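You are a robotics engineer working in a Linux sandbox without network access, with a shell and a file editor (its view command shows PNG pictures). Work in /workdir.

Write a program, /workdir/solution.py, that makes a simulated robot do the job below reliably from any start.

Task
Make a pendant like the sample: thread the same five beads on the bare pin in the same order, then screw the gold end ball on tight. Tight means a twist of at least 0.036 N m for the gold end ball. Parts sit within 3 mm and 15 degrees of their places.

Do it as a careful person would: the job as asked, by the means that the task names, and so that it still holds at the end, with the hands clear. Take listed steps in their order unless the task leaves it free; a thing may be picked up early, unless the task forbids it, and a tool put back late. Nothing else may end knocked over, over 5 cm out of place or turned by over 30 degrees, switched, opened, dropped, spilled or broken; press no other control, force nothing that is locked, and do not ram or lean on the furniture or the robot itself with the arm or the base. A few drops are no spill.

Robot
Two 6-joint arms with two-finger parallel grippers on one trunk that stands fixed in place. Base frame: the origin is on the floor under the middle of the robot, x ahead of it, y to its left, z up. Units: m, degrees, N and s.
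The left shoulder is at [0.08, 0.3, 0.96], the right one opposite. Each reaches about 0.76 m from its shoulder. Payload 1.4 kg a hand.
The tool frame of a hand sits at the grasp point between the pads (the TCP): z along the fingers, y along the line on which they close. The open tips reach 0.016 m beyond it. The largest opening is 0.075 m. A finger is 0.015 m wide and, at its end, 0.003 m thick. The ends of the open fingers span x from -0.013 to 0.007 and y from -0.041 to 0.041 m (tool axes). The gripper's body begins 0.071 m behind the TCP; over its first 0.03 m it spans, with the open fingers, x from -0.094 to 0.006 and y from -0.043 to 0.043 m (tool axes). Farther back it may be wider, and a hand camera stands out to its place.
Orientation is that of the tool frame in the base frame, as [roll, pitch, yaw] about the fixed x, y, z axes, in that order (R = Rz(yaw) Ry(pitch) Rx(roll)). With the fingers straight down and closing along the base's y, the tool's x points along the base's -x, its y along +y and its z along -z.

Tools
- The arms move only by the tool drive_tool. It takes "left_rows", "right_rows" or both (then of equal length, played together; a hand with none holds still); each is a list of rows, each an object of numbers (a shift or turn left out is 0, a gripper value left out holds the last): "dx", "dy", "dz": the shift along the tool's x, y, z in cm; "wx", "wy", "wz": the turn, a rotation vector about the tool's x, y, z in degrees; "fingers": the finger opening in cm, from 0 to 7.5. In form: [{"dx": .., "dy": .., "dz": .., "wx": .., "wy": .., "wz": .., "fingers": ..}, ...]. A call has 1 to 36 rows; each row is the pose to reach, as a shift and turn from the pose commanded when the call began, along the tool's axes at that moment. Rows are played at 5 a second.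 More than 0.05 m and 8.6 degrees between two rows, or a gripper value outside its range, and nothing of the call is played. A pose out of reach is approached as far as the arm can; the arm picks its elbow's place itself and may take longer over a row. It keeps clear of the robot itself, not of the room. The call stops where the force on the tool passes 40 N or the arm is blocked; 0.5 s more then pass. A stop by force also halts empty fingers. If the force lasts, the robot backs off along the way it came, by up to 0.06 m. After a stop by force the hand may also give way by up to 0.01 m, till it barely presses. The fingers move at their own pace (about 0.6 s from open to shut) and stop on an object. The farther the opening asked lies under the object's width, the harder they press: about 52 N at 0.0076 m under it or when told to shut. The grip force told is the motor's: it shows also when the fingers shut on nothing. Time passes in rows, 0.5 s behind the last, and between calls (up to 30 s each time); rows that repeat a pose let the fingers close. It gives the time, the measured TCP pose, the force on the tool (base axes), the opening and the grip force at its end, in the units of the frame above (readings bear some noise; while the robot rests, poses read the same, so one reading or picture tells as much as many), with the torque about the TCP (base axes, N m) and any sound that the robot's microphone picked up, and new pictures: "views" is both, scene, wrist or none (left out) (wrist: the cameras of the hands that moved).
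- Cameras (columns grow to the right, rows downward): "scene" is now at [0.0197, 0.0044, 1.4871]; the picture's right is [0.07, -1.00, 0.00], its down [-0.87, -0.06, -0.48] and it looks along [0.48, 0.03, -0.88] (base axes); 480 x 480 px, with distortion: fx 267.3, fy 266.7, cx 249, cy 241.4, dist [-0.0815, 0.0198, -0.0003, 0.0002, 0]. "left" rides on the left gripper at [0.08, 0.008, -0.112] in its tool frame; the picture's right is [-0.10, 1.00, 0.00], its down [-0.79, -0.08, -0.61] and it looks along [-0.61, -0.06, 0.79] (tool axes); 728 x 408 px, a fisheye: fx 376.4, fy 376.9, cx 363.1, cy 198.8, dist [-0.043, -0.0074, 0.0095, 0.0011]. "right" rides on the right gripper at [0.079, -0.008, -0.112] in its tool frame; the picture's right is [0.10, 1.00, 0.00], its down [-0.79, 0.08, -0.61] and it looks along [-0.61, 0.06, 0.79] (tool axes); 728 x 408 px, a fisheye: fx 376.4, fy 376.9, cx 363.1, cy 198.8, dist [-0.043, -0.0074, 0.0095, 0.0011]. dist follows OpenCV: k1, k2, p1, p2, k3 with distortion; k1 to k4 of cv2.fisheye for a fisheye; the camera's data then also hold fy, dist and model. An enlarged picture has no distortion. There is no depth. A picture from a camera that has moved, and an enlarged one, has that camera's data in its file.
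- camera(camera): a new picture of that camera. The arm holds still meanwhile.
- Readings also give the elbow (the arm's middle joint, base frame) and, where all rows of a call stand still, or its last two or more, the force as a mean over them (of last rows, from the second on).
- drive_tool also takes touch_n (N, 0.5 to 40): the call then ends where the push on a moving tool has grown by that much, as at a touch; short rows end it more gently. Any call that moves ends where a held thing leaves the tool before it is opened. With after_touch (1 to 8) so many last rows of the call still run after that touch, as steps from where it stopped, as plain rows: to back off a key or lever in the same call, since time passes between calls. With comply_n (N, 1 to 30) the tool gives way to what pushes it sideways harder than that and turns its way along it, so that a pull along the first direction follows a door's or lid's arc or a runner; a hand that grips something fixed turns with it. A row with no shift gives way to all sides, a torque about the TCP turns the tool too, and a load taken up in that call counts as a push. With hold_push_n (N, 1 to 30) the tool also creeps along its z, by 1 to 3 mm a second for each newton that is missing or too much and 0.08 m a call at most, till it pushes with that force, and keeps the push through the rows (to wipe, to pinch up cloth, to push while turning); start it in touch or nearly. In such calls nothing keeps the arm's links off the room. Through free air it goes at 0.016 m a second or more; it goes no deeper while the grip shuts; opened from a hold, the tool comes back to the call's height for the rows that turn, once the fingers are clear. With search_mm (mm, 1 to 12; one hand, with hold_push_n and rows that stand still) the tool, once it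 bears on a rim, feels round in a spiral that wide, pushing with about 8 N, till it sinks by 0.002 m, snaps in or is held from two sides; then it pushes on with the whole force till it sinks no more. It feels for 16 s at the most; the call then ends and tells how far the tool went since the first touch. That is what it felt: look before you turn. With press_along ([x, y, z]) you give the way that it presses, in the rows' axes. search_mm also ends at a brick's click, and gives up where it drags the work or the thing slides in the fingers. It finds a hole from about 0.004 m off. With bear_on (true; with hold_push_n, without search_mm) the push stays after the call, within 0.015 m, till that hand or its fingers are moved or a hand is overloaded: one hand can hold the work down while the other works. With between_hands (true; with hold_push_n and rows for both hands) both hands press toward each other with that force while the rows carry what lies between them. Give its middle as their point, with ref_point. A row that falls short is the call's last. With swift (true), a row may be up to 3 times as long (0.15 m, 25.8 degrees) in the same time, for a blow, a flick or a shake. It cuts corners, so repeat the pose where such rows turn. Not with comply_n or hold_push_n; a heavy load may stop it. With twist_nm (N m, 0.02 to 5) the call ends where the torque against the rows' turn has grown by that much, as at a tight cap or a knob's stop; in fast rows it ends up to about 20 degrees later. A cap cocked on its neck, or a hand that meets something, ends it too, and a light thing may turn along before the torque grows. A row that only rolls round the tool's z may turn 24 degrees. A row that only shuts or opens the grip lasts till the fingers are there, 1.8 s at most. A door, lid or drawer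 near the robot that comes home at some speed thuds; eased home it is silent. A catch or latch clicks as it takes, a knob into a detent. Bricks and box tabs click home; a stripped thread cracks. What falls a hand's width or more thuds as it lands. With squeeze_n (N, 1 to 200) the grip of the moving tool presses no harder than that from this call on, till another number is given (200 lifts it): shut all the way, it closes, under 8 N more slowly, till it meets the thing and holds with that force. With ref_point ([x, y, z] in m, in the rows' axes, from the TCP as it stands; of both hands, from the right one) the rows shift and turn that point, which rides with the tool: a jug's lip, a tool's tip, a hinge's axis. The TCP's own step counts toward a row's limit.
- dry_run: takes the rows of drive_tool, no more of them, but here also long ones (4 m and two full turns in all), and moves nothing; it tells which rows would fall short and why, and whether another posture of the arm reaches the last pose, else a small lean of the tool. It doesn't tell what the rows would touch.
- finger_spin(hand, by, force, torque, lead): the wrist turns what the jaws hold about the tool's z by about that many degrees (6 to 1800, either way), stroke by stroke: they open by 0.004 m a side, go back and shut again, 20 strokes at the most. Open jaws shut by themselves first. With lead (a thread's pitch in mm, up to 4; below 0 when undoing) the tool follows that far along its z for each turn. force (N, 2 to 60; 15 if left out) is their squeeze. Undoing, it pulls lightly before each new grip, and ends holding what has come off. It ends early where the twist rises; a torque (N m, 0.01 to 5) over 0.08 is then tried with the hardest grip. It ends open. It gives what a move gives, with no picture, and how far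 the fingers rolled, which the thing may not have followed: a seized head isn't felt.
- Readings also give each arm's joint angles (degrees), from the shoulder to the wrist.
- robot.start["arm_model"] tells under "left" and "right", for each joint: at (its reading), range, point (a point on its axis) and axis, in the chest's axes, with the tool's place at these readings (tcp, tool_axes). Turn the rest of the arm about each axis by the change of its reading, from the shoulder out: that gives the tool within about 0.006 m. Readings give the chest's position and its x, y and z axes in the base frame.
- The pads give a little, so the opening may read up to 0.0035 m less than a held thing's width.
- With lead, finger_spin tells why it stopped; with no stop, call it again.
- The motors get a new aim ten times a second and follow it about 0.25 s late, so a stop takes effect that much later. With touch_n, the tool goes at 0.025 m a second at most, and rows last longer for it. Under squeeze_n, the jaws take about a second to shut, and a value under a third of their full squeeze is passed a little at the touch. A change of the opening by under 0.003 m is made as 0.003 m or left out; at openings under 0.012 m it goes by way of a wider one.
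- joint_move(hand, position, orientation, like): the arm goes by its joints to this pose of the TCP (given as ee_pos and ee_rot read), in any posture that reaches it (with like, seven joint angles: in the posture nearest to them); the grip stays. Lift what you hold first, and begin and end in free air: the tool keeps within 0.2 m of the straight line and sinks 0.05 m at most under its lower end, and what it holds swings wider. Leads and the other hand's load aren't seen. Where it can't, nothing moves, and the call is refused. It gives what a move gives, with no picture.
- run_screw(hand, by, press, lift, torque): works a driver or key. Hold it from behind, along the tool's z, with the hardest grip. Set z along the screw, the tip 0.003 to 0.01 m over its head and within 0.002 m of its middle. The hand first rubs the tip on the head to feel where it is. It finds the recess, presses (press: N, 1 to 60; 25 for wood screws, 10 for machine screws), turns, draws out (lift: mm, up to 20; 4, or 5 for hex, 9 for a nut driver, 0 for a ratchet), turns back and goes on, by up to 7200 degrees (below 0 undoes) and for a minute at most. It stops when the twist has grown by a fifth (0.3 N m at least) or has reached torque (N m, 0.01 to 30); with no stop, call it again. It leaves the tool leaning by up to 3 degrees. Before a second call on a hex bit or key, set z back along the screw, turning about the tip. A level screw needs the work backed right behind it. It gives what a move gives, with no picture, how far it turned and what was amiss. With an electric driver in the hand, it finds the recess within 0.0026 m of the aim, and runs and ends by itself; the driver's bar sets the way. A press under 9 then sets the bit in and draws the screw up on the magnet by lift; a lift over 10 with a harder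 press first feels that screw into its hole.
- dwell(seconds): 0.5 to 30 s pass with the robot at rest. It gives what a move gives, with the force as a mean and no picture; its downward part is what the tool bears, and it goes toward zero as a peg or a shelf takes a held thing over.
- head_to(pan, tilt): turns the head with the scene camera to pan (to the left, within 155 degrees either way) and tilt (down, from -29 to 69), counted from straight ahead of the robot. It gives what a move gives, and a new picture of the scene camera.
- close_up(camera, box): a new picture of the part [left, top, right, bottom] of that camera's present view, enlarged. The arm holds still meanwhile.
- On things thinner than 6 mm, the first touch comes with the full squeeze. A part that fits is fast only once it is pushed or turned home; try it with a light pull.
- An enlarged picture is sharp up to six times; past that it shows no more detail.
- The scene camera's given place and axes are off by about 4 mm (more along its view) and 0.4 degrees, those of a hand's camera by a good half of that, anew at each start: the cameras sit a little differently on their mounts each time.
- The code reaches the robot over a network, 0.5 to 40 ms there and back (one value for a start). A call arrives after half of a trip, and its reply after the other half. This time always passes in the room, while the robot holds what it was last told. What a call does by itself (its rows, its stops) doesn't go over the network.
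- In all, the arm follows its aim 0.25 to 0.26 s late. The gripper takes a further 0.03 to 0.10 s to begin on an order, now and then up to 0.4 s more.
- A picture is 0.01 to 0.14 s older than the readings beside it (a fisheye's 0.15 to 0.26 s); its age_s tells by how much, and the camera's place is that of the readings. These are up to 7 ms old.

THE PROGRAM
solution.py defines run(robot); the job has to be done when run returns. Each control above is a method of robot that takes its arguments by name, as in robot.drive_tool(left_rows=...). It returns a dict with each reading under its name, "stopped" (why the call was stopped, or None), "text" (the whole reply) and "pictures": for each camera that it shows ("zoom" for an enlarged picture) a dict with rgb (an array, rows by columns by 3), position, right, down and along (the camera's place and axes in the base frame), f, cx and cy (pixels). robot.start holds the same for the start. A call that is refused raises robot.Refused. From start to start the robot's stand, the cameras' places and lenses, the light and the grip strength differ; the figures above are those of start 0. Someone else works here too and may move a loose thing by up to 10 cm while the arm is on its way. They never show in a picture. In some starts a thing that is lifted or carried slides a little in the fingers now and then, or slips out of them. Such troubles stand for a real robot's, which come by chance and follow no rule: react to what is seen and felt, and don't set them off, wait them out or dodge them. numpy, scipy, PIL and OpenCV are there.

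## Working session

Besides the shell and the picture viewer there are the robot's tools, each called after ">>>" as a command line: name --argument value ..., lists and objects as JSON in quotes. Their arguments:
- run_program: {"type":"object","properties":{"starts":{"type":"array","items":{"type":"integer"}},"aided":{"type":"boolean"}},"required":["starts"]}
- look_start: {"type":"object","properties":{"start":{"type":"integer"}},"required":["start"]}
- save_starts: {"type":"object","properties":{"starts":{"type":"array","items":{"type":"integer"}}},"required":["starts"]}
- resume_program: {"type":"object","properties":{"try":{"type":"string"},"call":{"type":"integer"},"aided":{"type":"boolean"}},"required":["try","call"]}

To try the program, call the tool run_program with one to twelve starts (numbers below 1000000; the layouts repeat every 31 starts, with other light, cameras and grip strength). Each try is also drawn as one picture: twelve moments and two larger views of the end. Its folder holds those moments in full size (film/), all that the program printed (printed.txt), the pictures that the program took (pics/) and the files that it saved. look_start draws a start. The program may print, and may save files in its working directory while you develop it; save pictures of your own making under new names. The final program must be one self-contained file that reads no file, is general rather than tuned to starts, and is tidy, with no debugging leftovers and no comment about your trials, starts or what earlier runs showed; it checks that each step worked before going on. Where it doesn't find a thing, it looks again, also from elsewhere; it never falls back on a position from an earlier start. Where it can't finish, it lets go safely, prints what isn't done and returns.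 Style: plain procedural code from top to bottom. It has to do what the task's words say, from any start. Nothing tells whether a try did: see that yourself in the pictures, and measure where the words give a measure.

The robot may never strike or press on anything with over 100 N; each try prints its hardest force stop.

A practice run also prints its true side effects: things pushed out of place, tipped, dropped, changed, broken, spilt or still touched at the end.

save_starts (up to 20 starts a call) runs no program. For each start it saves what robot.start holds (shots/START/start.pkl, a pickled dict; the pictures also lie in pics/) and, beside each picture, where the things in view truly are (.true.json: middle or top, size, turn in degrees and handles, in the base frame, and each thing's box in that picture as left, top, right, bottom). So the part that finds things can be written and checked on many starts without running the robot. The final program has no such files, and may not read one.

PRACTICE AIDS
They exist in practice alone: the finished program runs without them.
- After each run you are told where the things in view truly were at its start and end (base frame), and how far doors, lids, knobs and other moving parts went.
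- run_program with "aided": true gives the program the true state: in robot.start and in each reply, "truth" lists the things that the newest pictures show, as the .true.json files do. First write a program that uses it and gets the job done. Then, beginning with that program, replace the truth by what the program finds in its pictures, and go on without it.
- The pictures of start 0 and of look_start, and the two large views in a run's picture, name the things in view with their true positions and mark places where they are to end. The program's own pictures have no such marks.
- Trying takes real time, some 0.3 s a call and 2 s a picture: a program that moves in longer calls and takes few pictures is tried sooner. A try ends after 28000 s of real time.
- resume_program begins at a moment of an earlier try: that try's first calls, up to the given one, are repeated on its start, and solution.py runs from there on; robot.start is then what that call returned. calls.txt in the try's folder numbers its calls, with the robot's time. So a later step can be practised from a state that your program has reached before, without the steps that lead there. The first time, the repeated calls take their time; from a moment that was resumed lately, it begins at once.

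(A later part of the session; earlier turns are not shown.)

>>> run_program --starts '[5,1]' --aided true

```text
start 5: the program ran to its end; ended at 404 s after 402 calls; force stops 0; side effects: pe ball is still touched; picture: runs/018_start5/film.png
truly, at the start (base frame, m): green glass bead middle [0.455, 0.06, 0.824], turned -90.0 degrees; fluted silver bead middle [0.375, -0.16, 0.823], turned -90.0 degrees; white pearl bead middle [0.38, 0.105, 0.825], turned -90.0 degrees; pink glass bead middle [0.455, 0.105, 0.824], turned -90.0 degrees; black glass bead middle [0.38, 0.015, 0.823], turned -90.0 degrees; gold end ball middle [0.375, -0.205, 0.826], turned -90.0 degrees; sample pendant middle [0.475, -0.185, 0.861], turned -90.0 degrees; red glass bead middle [0.375, -0.115, 0.823], turned -90.0 degrees; terminal enter key middle [0.601, -0.224, 0.827], slid to -0.0 (shut 0.0, open 0.002); terminal zero key middle [0.601, -0.2, 0.827], slid to -0.0 (shut 0.0, open 0.002); packing drawer middle [0.503, 0.2, 0.699], slid to 0.0 (shut 0.0, open 0.28); terminal nine key middle [0.622, -0.224, 0.827], slid to -0.0 (shut 0.0, open 0.002); terminal clear key middle [0.601, -0.176, 0.827], slid to -0.0 (shut 0.0, open 0.002); blue glass bead middle [0.38, 0.06, 0.824], turned -90.0 degrees; terminal eight key middle [0.622, -0.2, 0.827], slid to -0.0 (shut 0.0, open 0.002); bare pendant pin middle [0.425, -0.05, 0.857], turned -90.0 degrees
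truly, at the end (base frame, m): green glass bead middle [0.452, -0.035, 0.816], turned -6.0 degrees; fluted silver bead middle [0.435, -0.042, 0.837], turned -92.0 degrees; white pearl bead middle [0.547, -0.057, 0.806], turned 177.0 degrees; pink glass bead middle [0.435, -0.059, 0.838], turned -97.0 degrees; black glass bead middle [0.424, -0.05, 0.84], turned -94.0 degrees; gold end ball middle [0.429, -0.046, 0.904], turned -86.0 degrees; bare pendant pin middle [0.425, -0.05, 0.857], turned -90.0 degrees; bead board middle [0.425, -0.05, 0.816], turned -90.0 degrees; red glass bead middle [0.375, -0.115, 0.823], turned -90.0 degrees; blue glass bead middle [0.38, 0.06, 0.824], turned -90.0 degrees; sample pendant middle [0.475, -0.185, 0.861], turned -90.0 degrees; terminal clear key middle [0.601, -0.176, 0.827], slid to -0.0 (shut 0.0, open 0.002); pink gift card middle [0.63, -0.085, 0.8], turned -2.0 degrees; terminal zero key middle [0.601, -0.2, 0.827], slid to -0.0 (shut 0.0, open 0.002); terminal seven key middle [0.622, -0.176, 0.827], slid to -0.0 (shut 0.0, open 0.002); guarantee card middle [0.65, -0.002, 0.8], turned -90.0 degrees
truly, parts that move: terminal enter key slides from 0 (shut) to 2 (open) mm: -0 at the start, -0 to -0 on the way, -0 at the end; terminal zero key slides from 0 (shut) to 2 (open) mm: -0 at the start, -0 to -0 on the way, -0 at the end; packing drawer slides from 0 (shut) to 280 (open) mm: 0 at the start, 0 to 0 on the way, 0 at the end; terminal nine key slides from 0 (shut) to 2 (open) mm: -0 at the start, -0 to -0 on the way, -0 at the end; terminal clear key slides from 0 (shut) to 2 (open) mm: -0 at the start, -0 to -0 on the way, -0 at the end; terminal eight key slides from 0 (shut) to 2 (open) mm: -0 at the start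, -0 to -0 on the way, -0 at the end; terminal seven key slides from 0 (shut) to 2 (open) mm: -0 at the start, -0 to -0 on the way, -0 at the end; pink ring box lid turns from 0 (shut) to 100 (open) degrees: -0 at the start, -0 to -0 on the way, -0 at the end

start 1: the program ran to its end; ended at 386 s after 390 calls; force stops 0; side effects: pe ball is still touched; picture: runs/018_start1/film.png
truly, at the start (base frame, m): green glass bead middle [0.505, 0.16, 0.824], turned -90.0 degrees; fluted silver bead middle [0.425, -0.06, 0.823], turned -90.0 degrees; white pearl bead middle [0.43, 0.205, 0.825], turned -90.0 degrees; pink glass bead middle [0.505, 0.205, 0.824], turned -90.0 degrees; black glass bead middle [0.43, 0.115, 0.823], turned -90.0 degrees; gold end ball middle [0.425, -0.105, 0.826], turned -90.0 degrees; blue glass bead middle [0.43, 0.16, 0.824], turned -90.0 degrees; packing drawer middle [0.553, 0.3, 0.699], slid to 0.0 (shut 0.0, open 0.28); sample pendant middle [0.525, -0.085, 0.861], turned -90.0 degrees; bare pendant pin middle [0.475, 0.05, 0.857], turned -90.0 degrees; bead board middle [0.475, 0.05, 0.816], turned -90.0 degrees; red glass bead middle [0.425, -0.015, 0.823], turned -90.0 degrees; terminal enter key middle [0.651, -0.124, 0.827], slid to -0.0 (shut 0.0, open 0.002); terminal zero key middle [0.651, -0.1, 0.827], slid to -0.0 (shut 0.0, open 0.002); terminal nine key middle [0.672, -0.124, 0.827], slid to -0.0 (shut 0.0, open 0.002); terminal clear key middle [0.651, -0.076, 0.827], slid to -0.0 (shut 0.0, open 0.002)
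truly, at the end (base frame, m): green glass bead middle [0.527, 0.037, 0.814], turned -157.0 degrees; fluted silver bead middle [0.471, 0.063, 0.837], turned -89.0 degrees; white pearl bead middle [0.475, 0.05, 0.842], turned -88.0 degrees; pink glass bead middle [0.475, 0.05, 0.854], turned -96.0 degrees; black glass bead middle [0.475, 0.05, 0.864], turned -86.0 degrees; gold end ball middle [0.472, 0.054, 0.911], turned -88.0 degrees; bare pendant pin middle [0.475, 0.05, 0.857], turned -90.0 degrees; bead board middle [0.475, 0.05, 0.816], turned -90.0 degrees; red glass bead middle [0.425, -0.015, 0.823], turned -90.0 degrees; blue glass bead middle [0.43, 0.16, 0.824], turned -90.0 degrees; sample pendant middle [0.525, -0.085, 0.861], turned -90.0 degrees; terminal clear key middle [0.651, -0.076, 0.827], slid to -0.0 (shut 0.0, open 0.002); pink gift card middle [0.68, 0.015, 0.8], turned -2.0 degrees; terminal zero key middle [0.651, -0.1, 0.827], slid to -0.0 (shut 0.0, open 0.002); terminal seven key middle [0.672, -0.076, 0.827], slid to -0.0 (shut 0.0, open 0.002); guarantee card middle [0.7, 0.098, 0.8], turned -90.0 degrees
truly, parts that move: packing drawer slides from 0 (shut) to 280 (open) mm: 0 at the start, 0 to 0 on the way, 0 at the end; terminal enter key slides from 0 (shut) to 2 (open) mm: -0 at the start, -0 to -0 on the way, -0 at the end; terminal zero key slides from 0 (shut) to 2 (open) mm: -0 at the start, -0 to -0 on the way, -0 at the end; terminal nine key slides from 0 (shut) to 2 (open) mm: -0 at the start, -0 to -0 on the way, -0 at the end; terminal clear key slides from 0 (shut) to 2 (open) mm: -0 at the start, -0 to -0 on the way, -0 at the end; terminal eight key slides from 0 (shut) to 2 (open) mm: -0 at the start, -0 to -0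 on the way, -0 at the end; terminal seven key slides from 0 (shut) to 2 (open) mm: -0 at the start, -0 to -0 on the way, -0 at the end; pink ring box lid turns from 0 (shut) to 100 (open) degrees: -0 at the start, -0 to -0 on the way, -0 at the end
```

```bash
cd /workdir && for s in 5 1; do cat runs/018_start$s/printed.txt | tail -5;  grep -v 'creep\|fingers\|view' runs/018_start$s/dbg.txt | sed 's/  */ /g' | cut -c1-150; done
```

```text
 1.6 mount left [-2.31 0.06 -2.9 ] 1.0090896837366352 [ 0.21 33.69 0.09]
 3.5 mount right [ 0.57 -1.07 -2.09] 1.01420625397258 [ 0.07 -34.21 0.27]
 6.5 zeros left [ 0.79 -1.2 0.84 -1.26 1.3 1.15] [0.5 0.1 0.3 0.3 0.5]
 6.5 zeros left [ 0.27 -1.25 0.78 -1.05 0.73 0.7 ] [0.2 0.2 0.3 1. 0.6]
 10.3 zeros left [ 0.56 -0.59 0.74 -1.57 0.86 0.55] [1.7 1.3 0.7 1.9 0.3 1. 1.3 0.9 1.2 1.1 1.1 1.3 1. ]
 10.3 zeros left [ 0.57 -0.61 0.77 -1.6 0.87 0.54] [1.7 1.3 0.7 1.9 0.3 0.9 1.2 0.9 1.2 1.1 1.2 1.2 0.9]
 10.3 pin left [ 0.51 0.91 -0.09] 0.476488322019577
 10.3 zeros left [ 0.65 -0.6 0.77 -1.61 0.96 0.57] [1.8 1.4 0.8 2.1 0.3 0.9 1.2 0.9 1.1 1.1 1.2 1.2 0.8 0.8]
 15.2 zeros right [ 0.3 -0.4 -0.21 0.97 1.03 0.77] [1.2 1.4 5.4]
 15.2 zeros right [ 0.3 -0.44 -0.2 0.98 1.04 0.71] [1.1 1.4 5. ]
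 18.4 zeros right [-1.16 0.8 -0.57 0.57 -0.7 -1.94] [0.9 1.1 5.8 0.5 0.4 0.6 0.9 0.6 0.4 1. 1.8]
 18.4 zeros right [-1.15 0.82 -0.61 0.62 -0.69 -1.94] [0.9 1.1 5.8 0.4 0.5 0.5 0.9 0.4 0.4 0.9 1.4]
 18.4 pin right [ 0.03 -0.49 -0.53] 0.40374305844306946
 18.4 zeros right [-1.09 0.86 -0.68 0.68 -0.63 -1.9 ] [0.8 1.1 5.8 0.4 0.5 0.6 1. 0.5 0.5 0.9 1.4 0.6]
 23.8 pick green 0 miss [12.82 -0.37 32.21] score 0.66 vs map [ 1.48 -0.47 0.93]
 35.8 pick green 1 miss [-0.47 -0.19 -0.23] score 0.59 vs map [ 1.16 -0.41 1.83]
 38.1 held [-1.95 -0.27 10.73] 0.43 0.0148
 40.0 held [-2.02 -0.47 10.68] 0.51 0.0148
 46.5 thread green 0 [-4.02 2.17 12.49] tip vs map [ 3.91 -2.36 4.42]
 50.2 thread green 1 [-0.98 -0.96 12.96] tip vs map [ 4.68 -1.29 4.51]
 69.1 held [-4.89 -0.73 15.76] 0.33 0.0151
 76.5 pick silver 0 miss [16.33 -4.75 26.01] score 0.56 vs map [-0.9 -5.24 1.86]
 81.0 pick silver 1 miss [-0.16 0.28 0.89] score 0.61 vs map [-0.36 -5.11 0.77]
 83.3 held [ 0.54 0.73 10.19] 0.51 0.014
 85.3 held [ 0.39 0.55 10.21] 0.49 0.0137
 92.8 thread silver 0 [-3.71 3.97 13.35] tip vs map [ 3.96 -3.18 2.26]
 106.9 thread silver 1 [-1.92 -2.94 16.87] tip vs map [ 5.99 -0.82 -0.78]
 119.7 held [ 2.85 0.62 -0.11] 0.18 0.0137
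 127.1 pick white 0 miss [15.23 2.15 34.48] score 0.64 vs map [ 2.71 -0.36 -2.24]
 130.5 pick white 1 miss [-1.3 -0.85 -0.15] score 0.57 vs map [ 3.49 -1.51 -1.42]
 142.1 pick white 2 miss [-0.47 -0.74 -0.5 ] score 0.57 vs map [ 2.67 -2.07 -1.13]
 143.2 pick white 3 miss [-0.48 -0.61 -0.51] score 0.59 vs map [ 2.53 -2.28 -1.12]
 145.3 held [-3.1 -0.3 8.71] 0.53 0.0162
 147.2 held [-3.38 -0.4 9.27] 0.51 0.0162
 154.2 thread white 0 [-5.17 2.67 13.13] tip vs map [ 5.36 -3.23 3.75]
 159.8 thread white 1 [-1.69 -1.21 14.98] tip vs map [ 6.99 -2.42 3.27]
 181.8 held [-2.23 -2.18 10.26] 0.21 0.0162
 190.0 pick pink 0 miss [13.63 -0.17 34.03] score 0.67 vs map [ 1.58 -0.61 -0.68]
 194.7 pick pink 1 miss [-2.71 -0.81 2.43] score 0.53 vs map [ 4.95 -2.85 -1.66]
 205.7 pick pink 2 miss [ 2.06 -0.21 -3.25] score 0.58 vs map [ 1.73 -1.87 0.54]
 215.8 pick pink 3 miss [-2.19 -0.19 3.97] score 0.52 vs map [ 5.16 -3.28 -1.41]
 229.1 held [ 1.98 -0.05 3.81] 0.5 0.0151
 231.1 held [ 1.71 -0.15 4.12] 0.58 0.0148
 239.2 thread pink 0 [-4.54 3.14 14.24] tip vs map [ 4.55 -3.33 1.37]
 243.9 thread pink 1 [ 0. -1.81 13.06] tip vs map [ 4.11 -1.85 2.6 ]
 264.4 held [ 2.06 -0.69 10.15] 0.17 0.0148
 271.7 pick black 0 miss [14.24 -0.1 32.27] score 0.52 vs map [ 3.64 -1.32 -2.19]
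 277.2 pick black 1 miss [-0.32 0.33 -4.37] score 0.56 vs map [1.59 0.27 1.79]
 283.3 pick black 2 miss [-1.16 -0.02 2.8 ] score 0.56 vs map [ 3.31 -1.19 0.84]
 289.0 pick black 3 miss [ 2.86 0.13 -3.76] score 0.58 vs map [0.59 1.61 2.62]
 304.9 held [-2.37 -0.78 14.11] 0.4 0.013
 306.8 held [-1.07 -0.68 11.26] 0.51 0.013
 314.3 thread black 0 [ 1.04 0.01 12.19] tip vs map [-1.02 -0.18 3.15]
 323.7 thread black 1 [-0.81 -0.17 14.29] tip vs map [-0.49 0.33 2.76]
 343.7 held [-0.14 -0.23 10.23] 0.47 0.013
 348.7 STORED beads
 351.4 pick gold 0 miss [11.92 -4.23 31.79] score 0.49 vs map [ 3.88 -2.94 -1.45]
 365.5 pick gold 1 miss [ 2.38 -0.02 -2.1 ] score 0.39 vs map [ 1.43 -3.5 -0.42]
 371.3 pick gold 2 miss [-0.56 0.11 1.38] score 0.41 vs map [ 2.09 -2.86 -0.63]
 373.8 held [3.7 0. 4.64] 0.36 0.013
 375.7 held [3.69 0.19 5.01] 0.4 0.013
 383.4 thread gold 0 [-1.91 3.97 13.67] tip vs map [ 3.23 -3.39 2.96]
 390.5 thread gold 1 [ 0.03 -0.44 16.46] tip vs map [ 2.68 -3.04 1.3 ]
 404.1 STORED ball
 1.6 mount left [-0.13 -1.4 0.91] 0.9938412356403478 [ 0.13 35.12 -0.29]
 3.4 mount right [ 0.92 -2.9 1.36] 0.9962985780863091 [ -0.17 -34.62 0.7 ]
 5.9 zeros left [-0.86 -0.69 0.4 -0.45 -1.3 2.58] [0.3 0.1 0.3 0.1 0.5]
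 5.9 zeros left [-0.77 -0.7 0.51 -0.62 -1.22 2.72] [0.2 0.1 0.3 0.3 0.4]
 9.6 zeros left [-1.06 -1.37 2.02 -2.1 -1.81 2.12] [1.4 1.3 0.9 0.6 0.3 0.6 1.1 0.8 0.7 1.2 0.7 1.5 1.3]
 9.6 zeros left [-1.06 -1.4 2.06 -2.13 -1.81 2.13] [1.3 1.3 0.9 0.6 0.3 0.6 1. 0.9 0.7 1.3 0.6 1.6 1.6]
 9.6 pin left [ 0.25 0.98 -0.48] 0.3945175111293793
 9.6 zeros left [-1. -1.44 2.11 -2.18 -1.74 2.16] [1.4 1.4 0.9 0.7 0.4 0.7 1.1 0.9 0.6 1.2 0.7 1.5 1.5 0.9]
 14.7 zeros right [-0.92 0.24 0.89 0.54 -1.17 1.77] [0.2 0.4 0.5]
 14.7 zeros right [-0.92 0.22 0.89 0.55 -1.16 1.8 ] [0.3 0.2 0.4]
 17.7 zeros right [-2.78 1.42 -0.28 1.64 -3.58 0.31] [0.8 0.3 1.2 0.5 0.3 2.7 0.6 0.2 0.5 2.6]
 17.7 zeros right [-2.83 1.38 -0.16 1.48 -3.64 0.17] [0.8 0.2 1.1 0.6 0.4 3. 0.5 0.1 0.3 0.8]
 17.7 pin right [-0.13 -0.33 -0.92] 0.357719361782074
 17.7 zeros right [-2.77 1.35 -0.16 1.5 -3.55 0.2 ] [0.7 0.3 1.1 0.8 0.4 3. 0.6 0. 0.4 0.7 0.8]
 22.9 pick green 0 miss [17.42 2.19 26.94] score 0.66 vs map [-0.1 2.67 2.03]
 35.6 pick green 1 miss [-1.05 -0.91 2.4 ] score 0.55 vs map [2.36 1.07 0.67]
 38.5 pick green 2 miss [ 0.62 -0.77 -0.86] score 0.58 vs map [1.74 0.9 1.01]
 44.2 pick green 3 miss [ 0.82 -0.73 -1.75] score 0.61 vs map [0.49 0.83 1.61]
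 50.8 held [-0.73 -0.21 13.52] 0.43 0.0144
 52.7 held [ 1.6 -0.19 9.43] 0.46 0.0144
 59.1 thread green 0 [-6.2 0.07 14.49] tip vs map [6.31 0. 1.72]
 65.6 thread green 1 [ 0.58 -2.79 12.68] tip vs map [5.85 2.22 3.24]
 83.7 held [-0.3 0.26 12.71] 0.39 0.0144
 90.8 pick silver 0 miss [19.4 -5.66 28.6 ] score 0.6 vs map [-0.75 -6.6 -1.47]
 95.1 pick silver 1 miss [ 2.4 0.53 -0.2 ] score 0.61 vs map [-2.29 -7.3 -1.9 ]
 101.7 pick silver 2 miss [-0.34 0.73 0.24] score 0.62 vs map [-2.23 -6.56 -1.82]
 103.7 pick silver 3 miss [0.26 0.66 0.32] score 0.62 vs map [-2.44 -6.16 -1.64]
 105.9 held [-2.92 -0.1 14.3 ] 0.45 0.0142
 107.7 held [-0.95 -0.22 12.57] 0.46 0.0142
 115.5 thread silver 0 [-4.1 1.14 18.87] tip vs map [ 4.22 -1.21 -3.43]
 121.9 thread silver 1 [ 3.32 -0.44 9.08] tip vs map [ 0.95 -1.02 0.63]
 142.5 held [-1.45 -0.24 12.77] 0.42 0.0142
 150.0 pick white 0 miss [16.53 1.92 28.59] score 0.63 vs map [-2.21 0.91 -1.09]
 158.3 pick white 1 miss [-4.23 0.4 2.45] score 0.46 vs map [ 2.07 0.54 -1.45]
 164.2 pick white 2 miss [ 1.07 0.01 -2.69] score 0.55 vs map [-0.25 1.31 -0.7 ]
 168.0 pick white 3 miss [-0.44 0.11 -0.54] score 0.54 vs map [-0.37 1.27 -0.45]
 170.8 held [-0.9 -0.04 10.11] 0.52 0.0156
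 172.7 held [-1.83 0.2 11.29] 0.52 0.0156
 180.4 thread white 0 [-4.7 -0.65 12.37] tip vs map [5.4 0.31 3.51]
 187.6 thread white 1 [-1.63 -1.64 15.22] tip vs map [7.24 1.75 3.13]
 200.4 held [-1.06 0.25 10.58] 0.57 0.0156
 208.5 pick pink 0 miss [17.26 2.94 29.11] score 0.7 vs map [-1.3 2.69 0.61]
 211.9 pick pink 1 miss [-2.07 -0.21 3.01] score 0.58 vs map [ 1.66 1.67 -0.13]
 219.0 pick pink 2 miss [-0.54 -0.69 -1.17] score 0.58 vs map [1.02 1.38 0.14]
 221.9 pick pink 3 miss [-0.61 -0.77 -1.18] score 0.58 vs map [0.75 0.8 0.39]
 229.2 held [ 1.17 -0.13 13.21] 0.42 0.0144
 231.1 held [3.62 0.44 8.15] 0.54 0.0144
 239.1 thread pink 0 [-7.52 -1.77 11.69] tip vs map [6.84 1.9 2.4 ]
 244.9 thread pink 1 [ 4.33 -2.99 14.26] tip vs map [2.74 4.37 3.36]
 264.0 held [3.35 0.35 8.36] 0.54 0.0144
 271.3 pick black 0 miss [13. 4. 31.57] score 0.51 vs map [ 3.7 1.12 -2.35]
 275.8 pick black 1 miss [ 1.07 -1.06 -3.82] score 0.59 vs map [0.21 2.13 0.66]
 289.0 pick black 2 miss [-2.14 -1.31 1.95] score 0.51 vs map [ 2.07 -0.67 -0.33]
 292.1 pick black 3 miss [-0.32 0.2 -0.72] score 0.54 vs map [ 1.58 -0.46 -0.02]
 294.9 held [-0. 0.05 8.38] 0.46 0.0126
 296.8 held [ 1.06 -0.07 5.64] 0.48 0.0126
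 303.1 thread black 0 [-2.16 -2. 13.68] tip vs map [2.06 2.51 2.38]
 312.1 thread black 1 [-0.75 -0.8 13.36] tip vs map [2.96 3.54 2.22]
 321.6 held [0.21 0.07 8. ] 0.44 0.0126
 326.5 STORED beads
 328.9 pick gold 0 miss [19.2 -5.84 30.06] score 0.49 vs map [ 0.67 -5.19 -4.31]
 334.6 pick gold 1 miss [ 1.31 1.15 -2.34] score 0.41 vs map [-2. -6. -4.01]
 348.6 pick gold 2 miss [-0.28 0.8 -0.54] score 0.43 vs map [-1.03 -5.38 -3.33]
 349.7 pick gold 3 miss [-1.05 0.76 0.42] score 0.47 vs map [-0.75 -4.24 -3.47]
 356.6 held [ 5.24 -0.91 4.41] 0.43 0.013
 358.4 held [ 5.36 -0.72 4.48] 0.43 0.013
 365.3 thread gold 0 [ 2.94 6.15 14.46] tip vs map [-3.52 -6.87 0.32]
 378.6 thread gold 1 [-1.28 -1.61 9.08] tip vs map [-1.79 -5.47 4.32]
 386.1 STORED ball
```

```bash
cd /workdir; ls; wc -l src/*; cat mk.sh
```

```text
__pycache__
cal1.py
cal2.py
cal3.py
calres.pkl
col.pkl
col1.py
d6.py
e1.py
e2.py
e3.py
e4.py
e5.py
e6.py
kin.py
lib0.py
mk.sh
mont.py
obs.pkl
off.py
pics
plot.py
runs
shots
solution.py
src
start0
t_tips.py
t_tips2.py
t_tips3.py
tab.py
tips1.py
vis0.py
vis1.py
   63 src/a_base.py
  121 src/b_arm.py
  164 src/c_vis.py
   81 src/d_cal.py
   13 src/x0.py
   92 src/x1.py
   33 src/x2.py
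   25 src/x3.py
   84 src/x4.py
  676 total
#!/bin/bash
cd /workdir/src && cat a_base.py b_arm.py c_vis.py d_cal.py "$@" > ../solution.py && cd .. && python3 -m py_compile solution.py
```

```bash
cd /workdir; cat src/a_base.py src/b_arm.py
```

```text
import cv2
import numpy as np
from scipy.optimize import least_squares
from scipy.spatial.transform import Rotation
import pickle  #D
np.set_printoptions(linewidth=200, suppress=True, precision=2)  #D
DBG = []  #D
LOG = open('dbg.txt', 'w')  #D
def log(*a): print(f"{NOW.get('time', 0):6.1f}", *a, file=LOG, flush=True)  #D
def keep(name, im): DBG.append(name); cv2.imwrite(f'd{len(DBG):03d}_{name}.jpg', im)  #D

MM = 0.001
UP = np.array([0.0, 0.0, 1.0])
OTHER = {'left': 'right', 'right': 'left'}
SIDE = {'left': 1, 'right': -1}

# The arm: its six working joints and the lost motion (degrees) of each.
JOINTS = [0, 1, 3, 4, 5, 6]
PLAY = np.array([0.4, 1.8, 1.0, 0.75, 0.5, 0.5])

# The hand, in tool axes: where a bead is held, and the pads' front corners.
GRASP = np.array([0.0, 0.0, 0.010])
PAD_CORNER = np.array([0.005, 0.0, 0.016])
FINGER_OUTLINES = {
    -1: [(-2.75, -7.6), (0, 0), (1.0, -0.15), (1.8, 0.1), (2.8, -0.7), (5.05, -7.6)],
    1: [(-5.4, -7.6), (-2.85, -0.5), (-1.6, 0.35), (-0.8, 0), (0, 0), (1.1, -7.6)]}
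TILT = 35

# The parts: radius, half axis along the bore and half height (mm), and their tone.
SHAPES = {'green': (7.86, 6.55, 5.5), 'pink': (7.9, 6.58, 5.5), 'blue': (7.9, 6.58, 5.5),
          'black': (6.8, 5.4, 4.5), 'red': (6.8, 5.4, 4.5), 'white': (8.35, 8.25, 6.5),
          'silver': (7.3, 5.48, 4.5), 'gold': (7.1, 7.3, 6.8)}
TONES = {'green': (4.84, -0.31, -0.26), 'pink': (5.08, 0.59, 0.2), 'blue': (4.9, -0.04, 0.47),
         'black': (4.57, 0.15, -0.01), 'red': (4.78, 0.75, 0), 'white': (5.32, 0.11, -0.02),
         'silver': (5.27, 0.11, -0.05), 'gold': (5.12, 0.23, -0.31)}
PIN_RADIUS = 1.5
PIN_THREAD = 6.5
PIN_LENGTH = 61 * MM

NOW = {}     # the latest readings
ARMS = {}    # what is known about each arm
PLACES = {}  # where the things are


class Trouble(Exception):
    """A step can't be finished."""


def unit(v):
    return np.asarray(v, float) / np.linalg.norm(v)


def rotation(degrees):
    return cv2.Rodrigues(np.radians(np.asarray(degrees, float)))[0]


def turn_of(R):
    return Rotation.from_matrix(R).as_rotvec(degrees=True)


def attitude(yaw, tilt=TILT):
    """Fingers down, leaning by tilt toward the heading yaw."""
    return rotation([0, 0, yaw]) @ rotation([0, -tilt, 0]) @ np.diag([-1.0, 1.0, -1.0])


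# ---------------------------------------------------------------- the arms

def chain(hand, q, point=(0, 0, 0)):
    """Place of a point of the tool, the tool's axes and their Jacobian at the joint angles q."""
    model = ARMS[hand]['model']
    R, shift = np.array(NOW['chest axes'], float).T, ARMS[hand]['chest']
    axes, pivots = [], []
    for i, angle in zip(JOINTS, q):
        axis, pivot = unit(R @ model['axis'][i]), R @ model['point'][i] + shift
        turn = rotation(axis * (angle - model['at'][i]))
        R, shift = turn @ R, turn @ (shift - pivot) + pivot
        axes.append(axis)
        pivots.append(pivot)
    tool = R @ np.transpose(model['tool_axes'])
    place = R @ model['tcp'] + shift + tool @ point
    return place, tool, np.c_[np.radians(np.cross(axes, place - np.array(pivots))), axes].T


def joints_for(hand, place, tool, q, point=(0, 0, 0)):
    for _ in range(12):
        p, R, jacobian = chain(hand, q, point)
        step = np.linalg.solve(jacobian, np.r_[place - p, turn_of(tool @ R.T)])
        q = q + step / max(1, np.abs(step).max() / 15)
        if np.abs(step).max() < 0.002:
            return q
    raise Trouble(f'the {hand} hand does not reach that far')


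def read_pose(hand):
    return (np.array(NOW[hand + '_ee_pos']),
            Rotation.from_euler('xyz', NOW[hand + '_ee_rot'], degrees=True).as_matrix())


def true_pose(hand, point=GRASP):
    """Where a point of the tool is once the joints' zero errors are allowed for."""
    return chain(hand, ARMS[hand]['q'] + ARMS[hand]['zero'], point)[:2]


def note(reply):
    NOW.update(reply)
    for hand, arm in ARMS.items():
        arm['q'] = joints_for(hand, *read_pose(hand), np.array(NOW[hand + '_joint angles'])[JOINTS])
    return reply


def play(robot, hand, path, opening=None, **options):
    """Command a path of joint angles. Gives the reason why it was cut short, if it was."""
    arm = ARMS[hand]
    for k in range(0, len(path), 36):
        p0, R0, _ = chain(hand, arm['aim'])
        rows = []
        for q in path[k:k + 36]:
            p, R, _ = chain(hand, q)
            row = np.r_[R0.T @ (p - p0) * 100, turn_of(R0.T @ R)].tolist()
            rows.append(dict(zip(('dx', 'dy', 'dz', 'wx', 'wy', 'wz'), row)))
        if opening is not None:
            rows[0]['fingers'] = float(opening * 100)
        stopped = note(robot.drive_tool(**{hand + '_rows': rows}, **options))['stopped']
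        arm['aim'] = arm['q'] if stopped else q
        if stopped:
            log('   stopped', hand, stopped)  #D
            return stopped
    return None


def aimed_pose(hand, point=GRASP):
    return chain(hand, ARMS[hand]['aim'] + ARMS[hand]['zero'], point)[:2]


def path_through(hand, poses, point=GRASP):
    arm = ARMS[hand]
    q, path = arm['aim'] + arm['zero'], []
    for place, tool in poses:
        q = joints_for(hand, place, tool, q, point)
        path.append(q - arm['zero'])
    return path


def line(start, end, pace):
    """Poses along a straight line with an even turn."""
    turn = turn_of(end[1] @ start[1].T)
    count = 1 + int(max(np.linalg.norm(end[0] - start[0]) / pace, np.linalg.norm(turn) / 6))
    return [(start[0] + share * (end[0] - start[0]), rotation(share * turn) @ start[1])
            for share in np.arange(1, count + 1) / count]


def travel(robot, hand, stops, opening=None, pace=0.025, point=GRASP):
    """Carry a point of the tool along straight lines through some poses (place, axes)."""
    poses = [aimed_pose(hand, point)]
    for stop in stops:
        poses += line(poses[-1], stop, pace)
    stopped = play(robot, hand, path_through(hand, poses[1:] + poses[-1:], point), opening)
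    if stopped:
        raise Trouble(f'the {hand} arm was stopped: {stopped}')


def creep_to(robot, hand, target, sideways, height, point=GRASP, stride=4 * MM, tries=14):
    """Ease a point of the tool to a target; the joints' friction is outdone by aiming past it."""
    for _ in range(tries):
        miss = target - true_pose(hand, point)[0]
        log('     creep', hand, miss / MM, NOW[hand + '_wrist_force'])  #D
        if np.linalg.norm(miss[:2]) < sideways and abs(miss[2]) < height:
            return True
        aim, tool = aimed_pose(hand, point)
        step = np.clip(miss * [0.6, 0.6, 0.8], -stride, stride)
        travel(robot, hand, [(aim + step, tool)], pace=2 * MM, point=point)
    return False


def set_fingers(robot, hand, opening, **options):
    play(robot, hand, [ARMS[hand]['aim']] * 3, opening, **options)
    log('   fingers', hand, opening, NOW[hand + '_opening'], NOW[hand + '_finger_force'], NOW['stopped'] or '', [l for l in NOW['text'].split('\n') if 'sound' in l or 'hear' in l])  #D
    return NOW[hand + '_opening']


def heading(hand, place):
    """The yaw in which the arm stretches toward a place."""
    reach = place - ARMS[hand]['chest'] - ARMS[hand]['model']['point'][0]
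    return np.degrees(np.arctan2(reach[1], reach[0]))
```

```bash
cd /workdir; cat src/c_vis.py src/d_cal.py
```

```text
# ---------------------------------------------------------------- pictures

def project(pic, points):
    d = np.asarray(points, float) - pic['position']
    depth = np.maximum(d @ pic['along'], 1e-6)
    a, b = d @ pic['right'] / depth, d @ pic['down'] / depth
    r, k, scale = np.hypot(a, b) + 1e-9, pic.get('dist'), 1
    if pic.get('model') == 'fisheye':
        t = np.arctan(r)
        scale = t * (1 + k[0] * t ** 2 + k[1] * t ** 4 + k[2] * t ** 6 + k[3] * t ** 8) / r
    elif k is not None:
        scale = 1 + k[0] * r ** 2 + k[1] * r ** 4
    return np.stack([pic['cx'] + pic['f'] * a * scale, pic['cy'] + pic.get('fy', pic['f']) * b * scale], -1)


def moved_camera(pic, old, new):
    """The same picture, with its camera carried from one pose (place, axes) to another."""
    turn = new[1] @ old[1].T
    axes = {key: turn @ pic[key] for key in ('right', 'down', 'along')}
    return {**pic, **axes, 'position': new[0] + turn @ (pic['position'] - old[0])}


def placed(hand, pic):
    return moved_camera(pic, read_pose(hand), true_pose(hand, ARMS[hand]['mount']))


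def enlarge(robot, name, camera, point, radius):
    rows, columns = camera['rgb'].shape[:2]
    half = radius / np.linalg.norm(point - camera['position']) * camera['f']
    half = int(np.clip(half, max(rows, columns) / 12, rows / 2))
    u, v = np.clip(project(camera, point), half, [columns - half, rows - half]).astype(int).tolist()
    return robot.close_up(camera=name, box=[u - half, v - half, u + half, v + half])['pictures']['zoom']


def hand_camera(hand):
    return moved_camera(ARMS[hand]['camera'], ARMS[hand]['first pose'], true_pose(hand, ARMS[hand]['mount']))


def look(robot, hand, point, radius=0.02):
    """An enlarged picture of what lies round a point, from a hand's camera."""
    return placed(hand, enlarge(robot, hand, hand_camera(hand), point, radius))


def facing(pic, point, half, step, up=UP):
    """The picture redrawn as seen straight toward a point, at step metres a pixel there."""
    ray = unit(point - pic['position'])
    across = unit(np.cross(ray, up))
    down = np.cross(ray, across)
    n = int(round(half / step))
    grid = np.arange(-n, n + 1) * step
    uv = project(pic, point + grid[None, :, None] * across + grid[:, None, None] * down).astype(np.float32)
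    rgb = pic['rgb'].astype(np.float32)
    shrink = step * pic['f'] / np.linalg.norm(point - pic['position'])
    if shrink > 1.3:
        rgb = cv2.GaussianBlur(rgb, (0, 0), 0.4 * shrink)
    image = cv2.remap(rgb, uv[..., 0], uv[..., 1], cv2.INTER_CUBIC, borderMode=cv2.BORDER_REPLICATE)
    return np.clip(image, 0, 255), across, down, n


def edge_maps(image, sigma, bins=24):
    """How clear an edge runs through each pixel, for each of so many directions."""
    g = cv2.GaussianBlur(np.log(image + 30), (0, 0), sigma)
    grey = g.mean(2, keepdims=True)
    g = np.concatenate([grey, 1.5 * (g - grey)], 2)
    gx, gy = cv2.Sobel(g, cv2.CV_32F, 1, 0) * sigma / 8, cv2.Sobel(g, cv2.CV_32F, 0, 1) * sigma / 8
    xx, yy, xy = (gx * gx).sum(2), (gy * gy).sum(2), (gx * gy).sum(2)
    size = np.sqrt(xx + yy) + 1e-6
    strength = size / (0.006 + np.sqrt(cv2.GaussianBlur(xx + yy, (0, 0), 3 * sigma)) + 0.5 * size)
    cos2, sin2 = (xx - yy) / size ** 2, 2 * xy / size ** 2
    return [(strength * np.maximum(cos2 * np.cos(a) + sin2 * np.sin(a), 0) ** 3).astype(np.float32)
            for a in np.arange(bins) * 2 * np.pi / bins]


def tones(image):
    """Brightness, redness and blueness, all logarithmic."""
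    g = np.log(image + 8.0)
    return np.stack([g.mean(-1), g[..., 0] - g[..., 1], g[..., 2] - g[..., 1]], -1)


def likeness(image, tone, radius):
    smooth = cv2.medianBlur(image.astype(np.uint8), 2 * int(radius) + 1)
    unlike = np.linalg.norm((tones(smooth) - tone) / [0.25, 0.09, 0.09], axis=-1)
    return 1 / (1 + (unlike / 2.2) ** 4)


def match(pic, point, outline, search, step, scales=(1,), up=UP, tone=None, tag=None):
    """Find an outline (rows of x, y, normal angle, weight) near a point: its place and a score."""
    reach = np.abs(outline[:, :2]).max() * max(scales)
    image, across, down, n = facing(pic, point, search + reach + 4 * step, step, up)
    distance = np.linalg.norm(point - pic['position'])
    maps = edge_maps(image, max(1.0, 0.9 * distance / pic['f'] / step))
    which = np.round(outline[:, 2] / np.pi * len(maps)).astype(int) % len(maps)
    m = int(round(search / step))
    score = np.zeros((len(scales), 2 * m + 1, 2 * m + 1), np.float32)
    for k, scale in enumerate(scales):
        for (x, y), b, weight in zip(outline[:, :2] * scale / step + n, which, outline[:, 3] / np.maximum(outline[:, 3], 0).sum()):
            score[k] += weight * cv2.getRectSubPix(maps[b], score.shape[1:], (float(x), float(y)))
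    if tone is not None:
        score *= likeness(image, tone, 3 * MM / step)[n - m:n + m + 1, n - m:n + m + 1]
    k, i, j = np.unravel_index(score.argmax(), score.shape)
    seen = point + (j - m) * step * across + (i - m) * step * down
    if tag:  #D
        o = image.astype(np.uint8)[:, :, ::-1].copy()  #D
        for x in outline[:, :2] * scales[k] / step + n + [j - m, i - m]: cv2.circle(o, tuple(np.round(x).astype(int)), 1 if n > 120 else 0, (0, 255, 255), -1)  #D
        o = cv2.resize(o, (300, 300), interpolation=cv2.INTER_AREA); cv2.putText(o, f'{len(DBG) + 1} {tag} {score.max():.2f}', (2, 14), 0, 0.5, (0, 255, 0)); keep(tag, o)  #D
    return pic['position'] + unit(seen - pic['position']) * distance / scales[k], float(score.max())


def polyline(corners, spacing=0.2):
    rows = []
    for a, b in zip(np.array(corners[:-1], float), np.array(corners[1:], float)):
        count = max(2, int(np.linalg.norm(b - a) / spacing))
        normal = np.arctan2(a[0] - b[0], b[1] - a[1])
        rows += [[*(a + (b - a) * (i + 0.5) / count) * MM, normal, 1] for i in range(count)]
    return np.array(rows)


def bead_outline(name, pic, point, count=72):
    """The silhouette of an upright bead."""
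    radius, half_axis, half_height = SHAPES[name]
    t = np.linspace(-1, 1, 41) * np.arcsin(half_height / half_axis)
    r, z = radius * np.cos(t), half_axis * np.sin(t)
    angle = (np.arange(count) + 0.5) * 2 * np.pi / count
    nx, ny = np.cos(angle), np.sin(angle)
    s = unit(point - pic['position']) @ UP
    c, flat = np.sqrt(1 - s * s), np.hypot(nx, ny * s)
    i = np.argmax(flat[:, None] * r + (ny * c)[:, None] * z, 1)
    return np.c_[r[i] * nx / flat * MM, (r[i] * ny * s * s / flat + z[i] * c) * MM, angle, np.ones(count)]


def find_bead(pic, name, point, search, depth=0.1):
    """A bead's middle, its distance taken from its size."""
    point, _ = match(pic, point, bead_outline(name, pic, point), search, 0.25 * MM,
                     1 + np.linspace(-depth, depth, 9), tone=TONES[name])
    return match(pic, point, bead_outline(name, pic, point), 0.7 * MM, 0.06 * MM, 1 + np.linspace(-0.03, 0.03, 21), tag=name)


def strip(xs, top, bottom, normal, weight):
    """Outline rows that fill some upright lines (mm) and share a weight."""
    rows = np.array([[x * MM, y * MM, normal, 1] for x in xs for y in np.arange(top, bottom, 0.25)])
    return rows * [1, 1, 1, weight / len(rows)]


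def find_pin(pic, tip, bare, search):
    """The ray to the tip of the pin: a blunt cone on a ribbed thread, on a smooth shaft."""
    r, length = PIN_RADIUS, np.clip(bare / MM - 2, 7, 22)
    cone = polyline([(-r + 0.1, 1.3), (-0.6, 0), (0.6, 0), (r - 0.1, 1.3)])
    head = np.r_[cone * [1, 1, 1, 1 / len(cone)],
                 strip((-r + 0.1, r - 0.1), 1.4, PIN_THREAD, 0, 0.7),
                 strip((-0.8, 0, 0.8), 1.5, PIN_THREAD, np.pi / 2, 1.5),
                 strip((-0.5, 0, 0.5), 1.5, PIN_THREAD, 0, -0.3),
                 strip((-r, -0.5, 0.5, r), -4, -1, 0, -0.8)]
    foreshorten = [1, np.sqrt(1 - (unit(tip - pic['position']) @ UP) ** 2), 1, 1]
    shaft = strip((-r, r), PIN_THREAD, length, 0, min(1, (length - PIN_THREAD) / 6))
    tip, _ = match(pic, tip, np.r_[head, shaft * [1, 1, 1, 0.7]] * foreshorten, search, 0.1 * MM)
    return match(pic, tip, np.r_[head, shaft * [1, 1, 1, 2]] * foreshorten, 0.4 * MM, 0.06 * MM, tag='pin')


def crossing(sightings):
    """The point nearest to several rays, each given by the camera's place and a point on it."""
    across = [np.eye(3) - np.outer(unit(b - a), unit(b - a)) for a, b in sightings]
    return np.linalg.solve(sum(across), sum(m @ b for m, (_, b) in zip(across, sightings)))


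# ---------------------------------------------------------------- calibration

def wake(robot):
    NOW.update(robot.start)
    for hand in OTHER:
        ARMS[hand] = {'model': robot.start['arm_model'][hand], 'chest': np.array(NOW['chest position']),
                      'zero': np.zeros(6), 'mount': np.zeros(3), 'sightings': [],
                      'camera': robot.start['pictures'][hand], 'first pose': read_pose(hand)}
    note(robot.start)
    for arm in ARMS.values():
        arm['aim'] = arm['q']


def calibrate_mount(robot, hand):
    """Find out from the hand's own fingertips where its camera truly sits."""
    corner, tool = true_pose(hand, PAD_CORNER)
    pic = look(robot, hand, corner, 0.028)
    gap = NOW[hand + '_opening'] + 0.5 * MM
    found = []
    for way, corners in FINGER_OUTLINES.items():
        outline = polyline(np.array(corners) * [SIDE[hand], 1])
        outline[:, 3] = 1 / (1 - outline[:, 1] / (2 * MM))
        point = corner + tool[:, 1] * way * SIDE[hand] * gap / 2
        point, _ = match(pic, point, outline, 11 * MM, 0.15 * MM, up=-tool[:, 2])
        point, score = match(pic, point, outline, 0.5 * MM, 0.04 * MM, up=-tool[:, 2], tag='tip')
        found.append(point)
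    span = found[1] - found[0]
    scale = gap / np.linalg.norm(span)
    seen = pic['position'] + (np.mean(found, 0) - pic['position']) * scale
    log('mount', hand, tool.T @ (corner - seen) / MM, scale, tool.T @ span / MM)  #D
    if abs(scale - 1) > 0.14 or abs(unit(span) @ tool[:, 1]) < 0.998:
        return False
    ARMS[hand]['mount'] = ARMS[hand]['mount'] + tool.T @ (corner - seen)
    return True


def record(hand, name, pic, point):
    """Keep a sighting of a thing, in the tool's axes."""
    origin, tool = true_pose(hand, np.zeros(3))
    ARMS[hand]['sightings'].append((name, ARMS[hand]['q'], tool.T @ (pic['position'] - origin), tool.T @ (point - origin)))


def fit_zeros(hand):
    arm = ARMS[hand]
    def misfit(zero):
        rows = []
        poses = {}
        for name, q, eye, seen in arm['sightings']:
            if id(q) not in poses:
                poses[id(q)] = chain(hand, q + zero)[:2]
            origin, tool = poses[id(q)]
            miss = (origin + tool @ seen - PLACES[name]) / MM
            ray = unit(tool @ (seen - eye))
            rows.append(miss - ray * (miss @ ray) * (1 - 0.2 * (name != 'pin')))
        return np.r_[np.ravel(rows), zero / 4]
    fit = least_squares(misfit, arm['zero'], loss='soft_l1', diff_step=None)
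    arm['zero'] = fit.x
    log('zeros', hand, fit.x, np.linalg.norm(fit.fun[:-6].reshape(-1, 3), axis=1).round(1))  #D


def in_view(hand, point):
    camera = hand_camera(hand)
    u, v = project(camera, point)
    return 70 < u < 660 and 25 < v < 175


def register(robot, hand, search):
    """Look at the beads in view and correct the arm's model by them."""
    raw = {name: enlarge(robot, hand, hand_camera(hand), PLACES[name], search + 0.012)
           for name in SHAPES if in_view(hand, PLACES[name])}
    count = len(ARMS[hand]['sightings'])
    for reach in (search, 6 * MM):
        del ARMS[hand]['sightings'][count:]
        for name, picture in raw.items():
            pic = placed(hand, picture)
            point, score = find_bead(pic, name, PLACES[name], reach)
            if score > 0.35:
                record(hand, name, pic, point)
        fit_zeros(hand)
```

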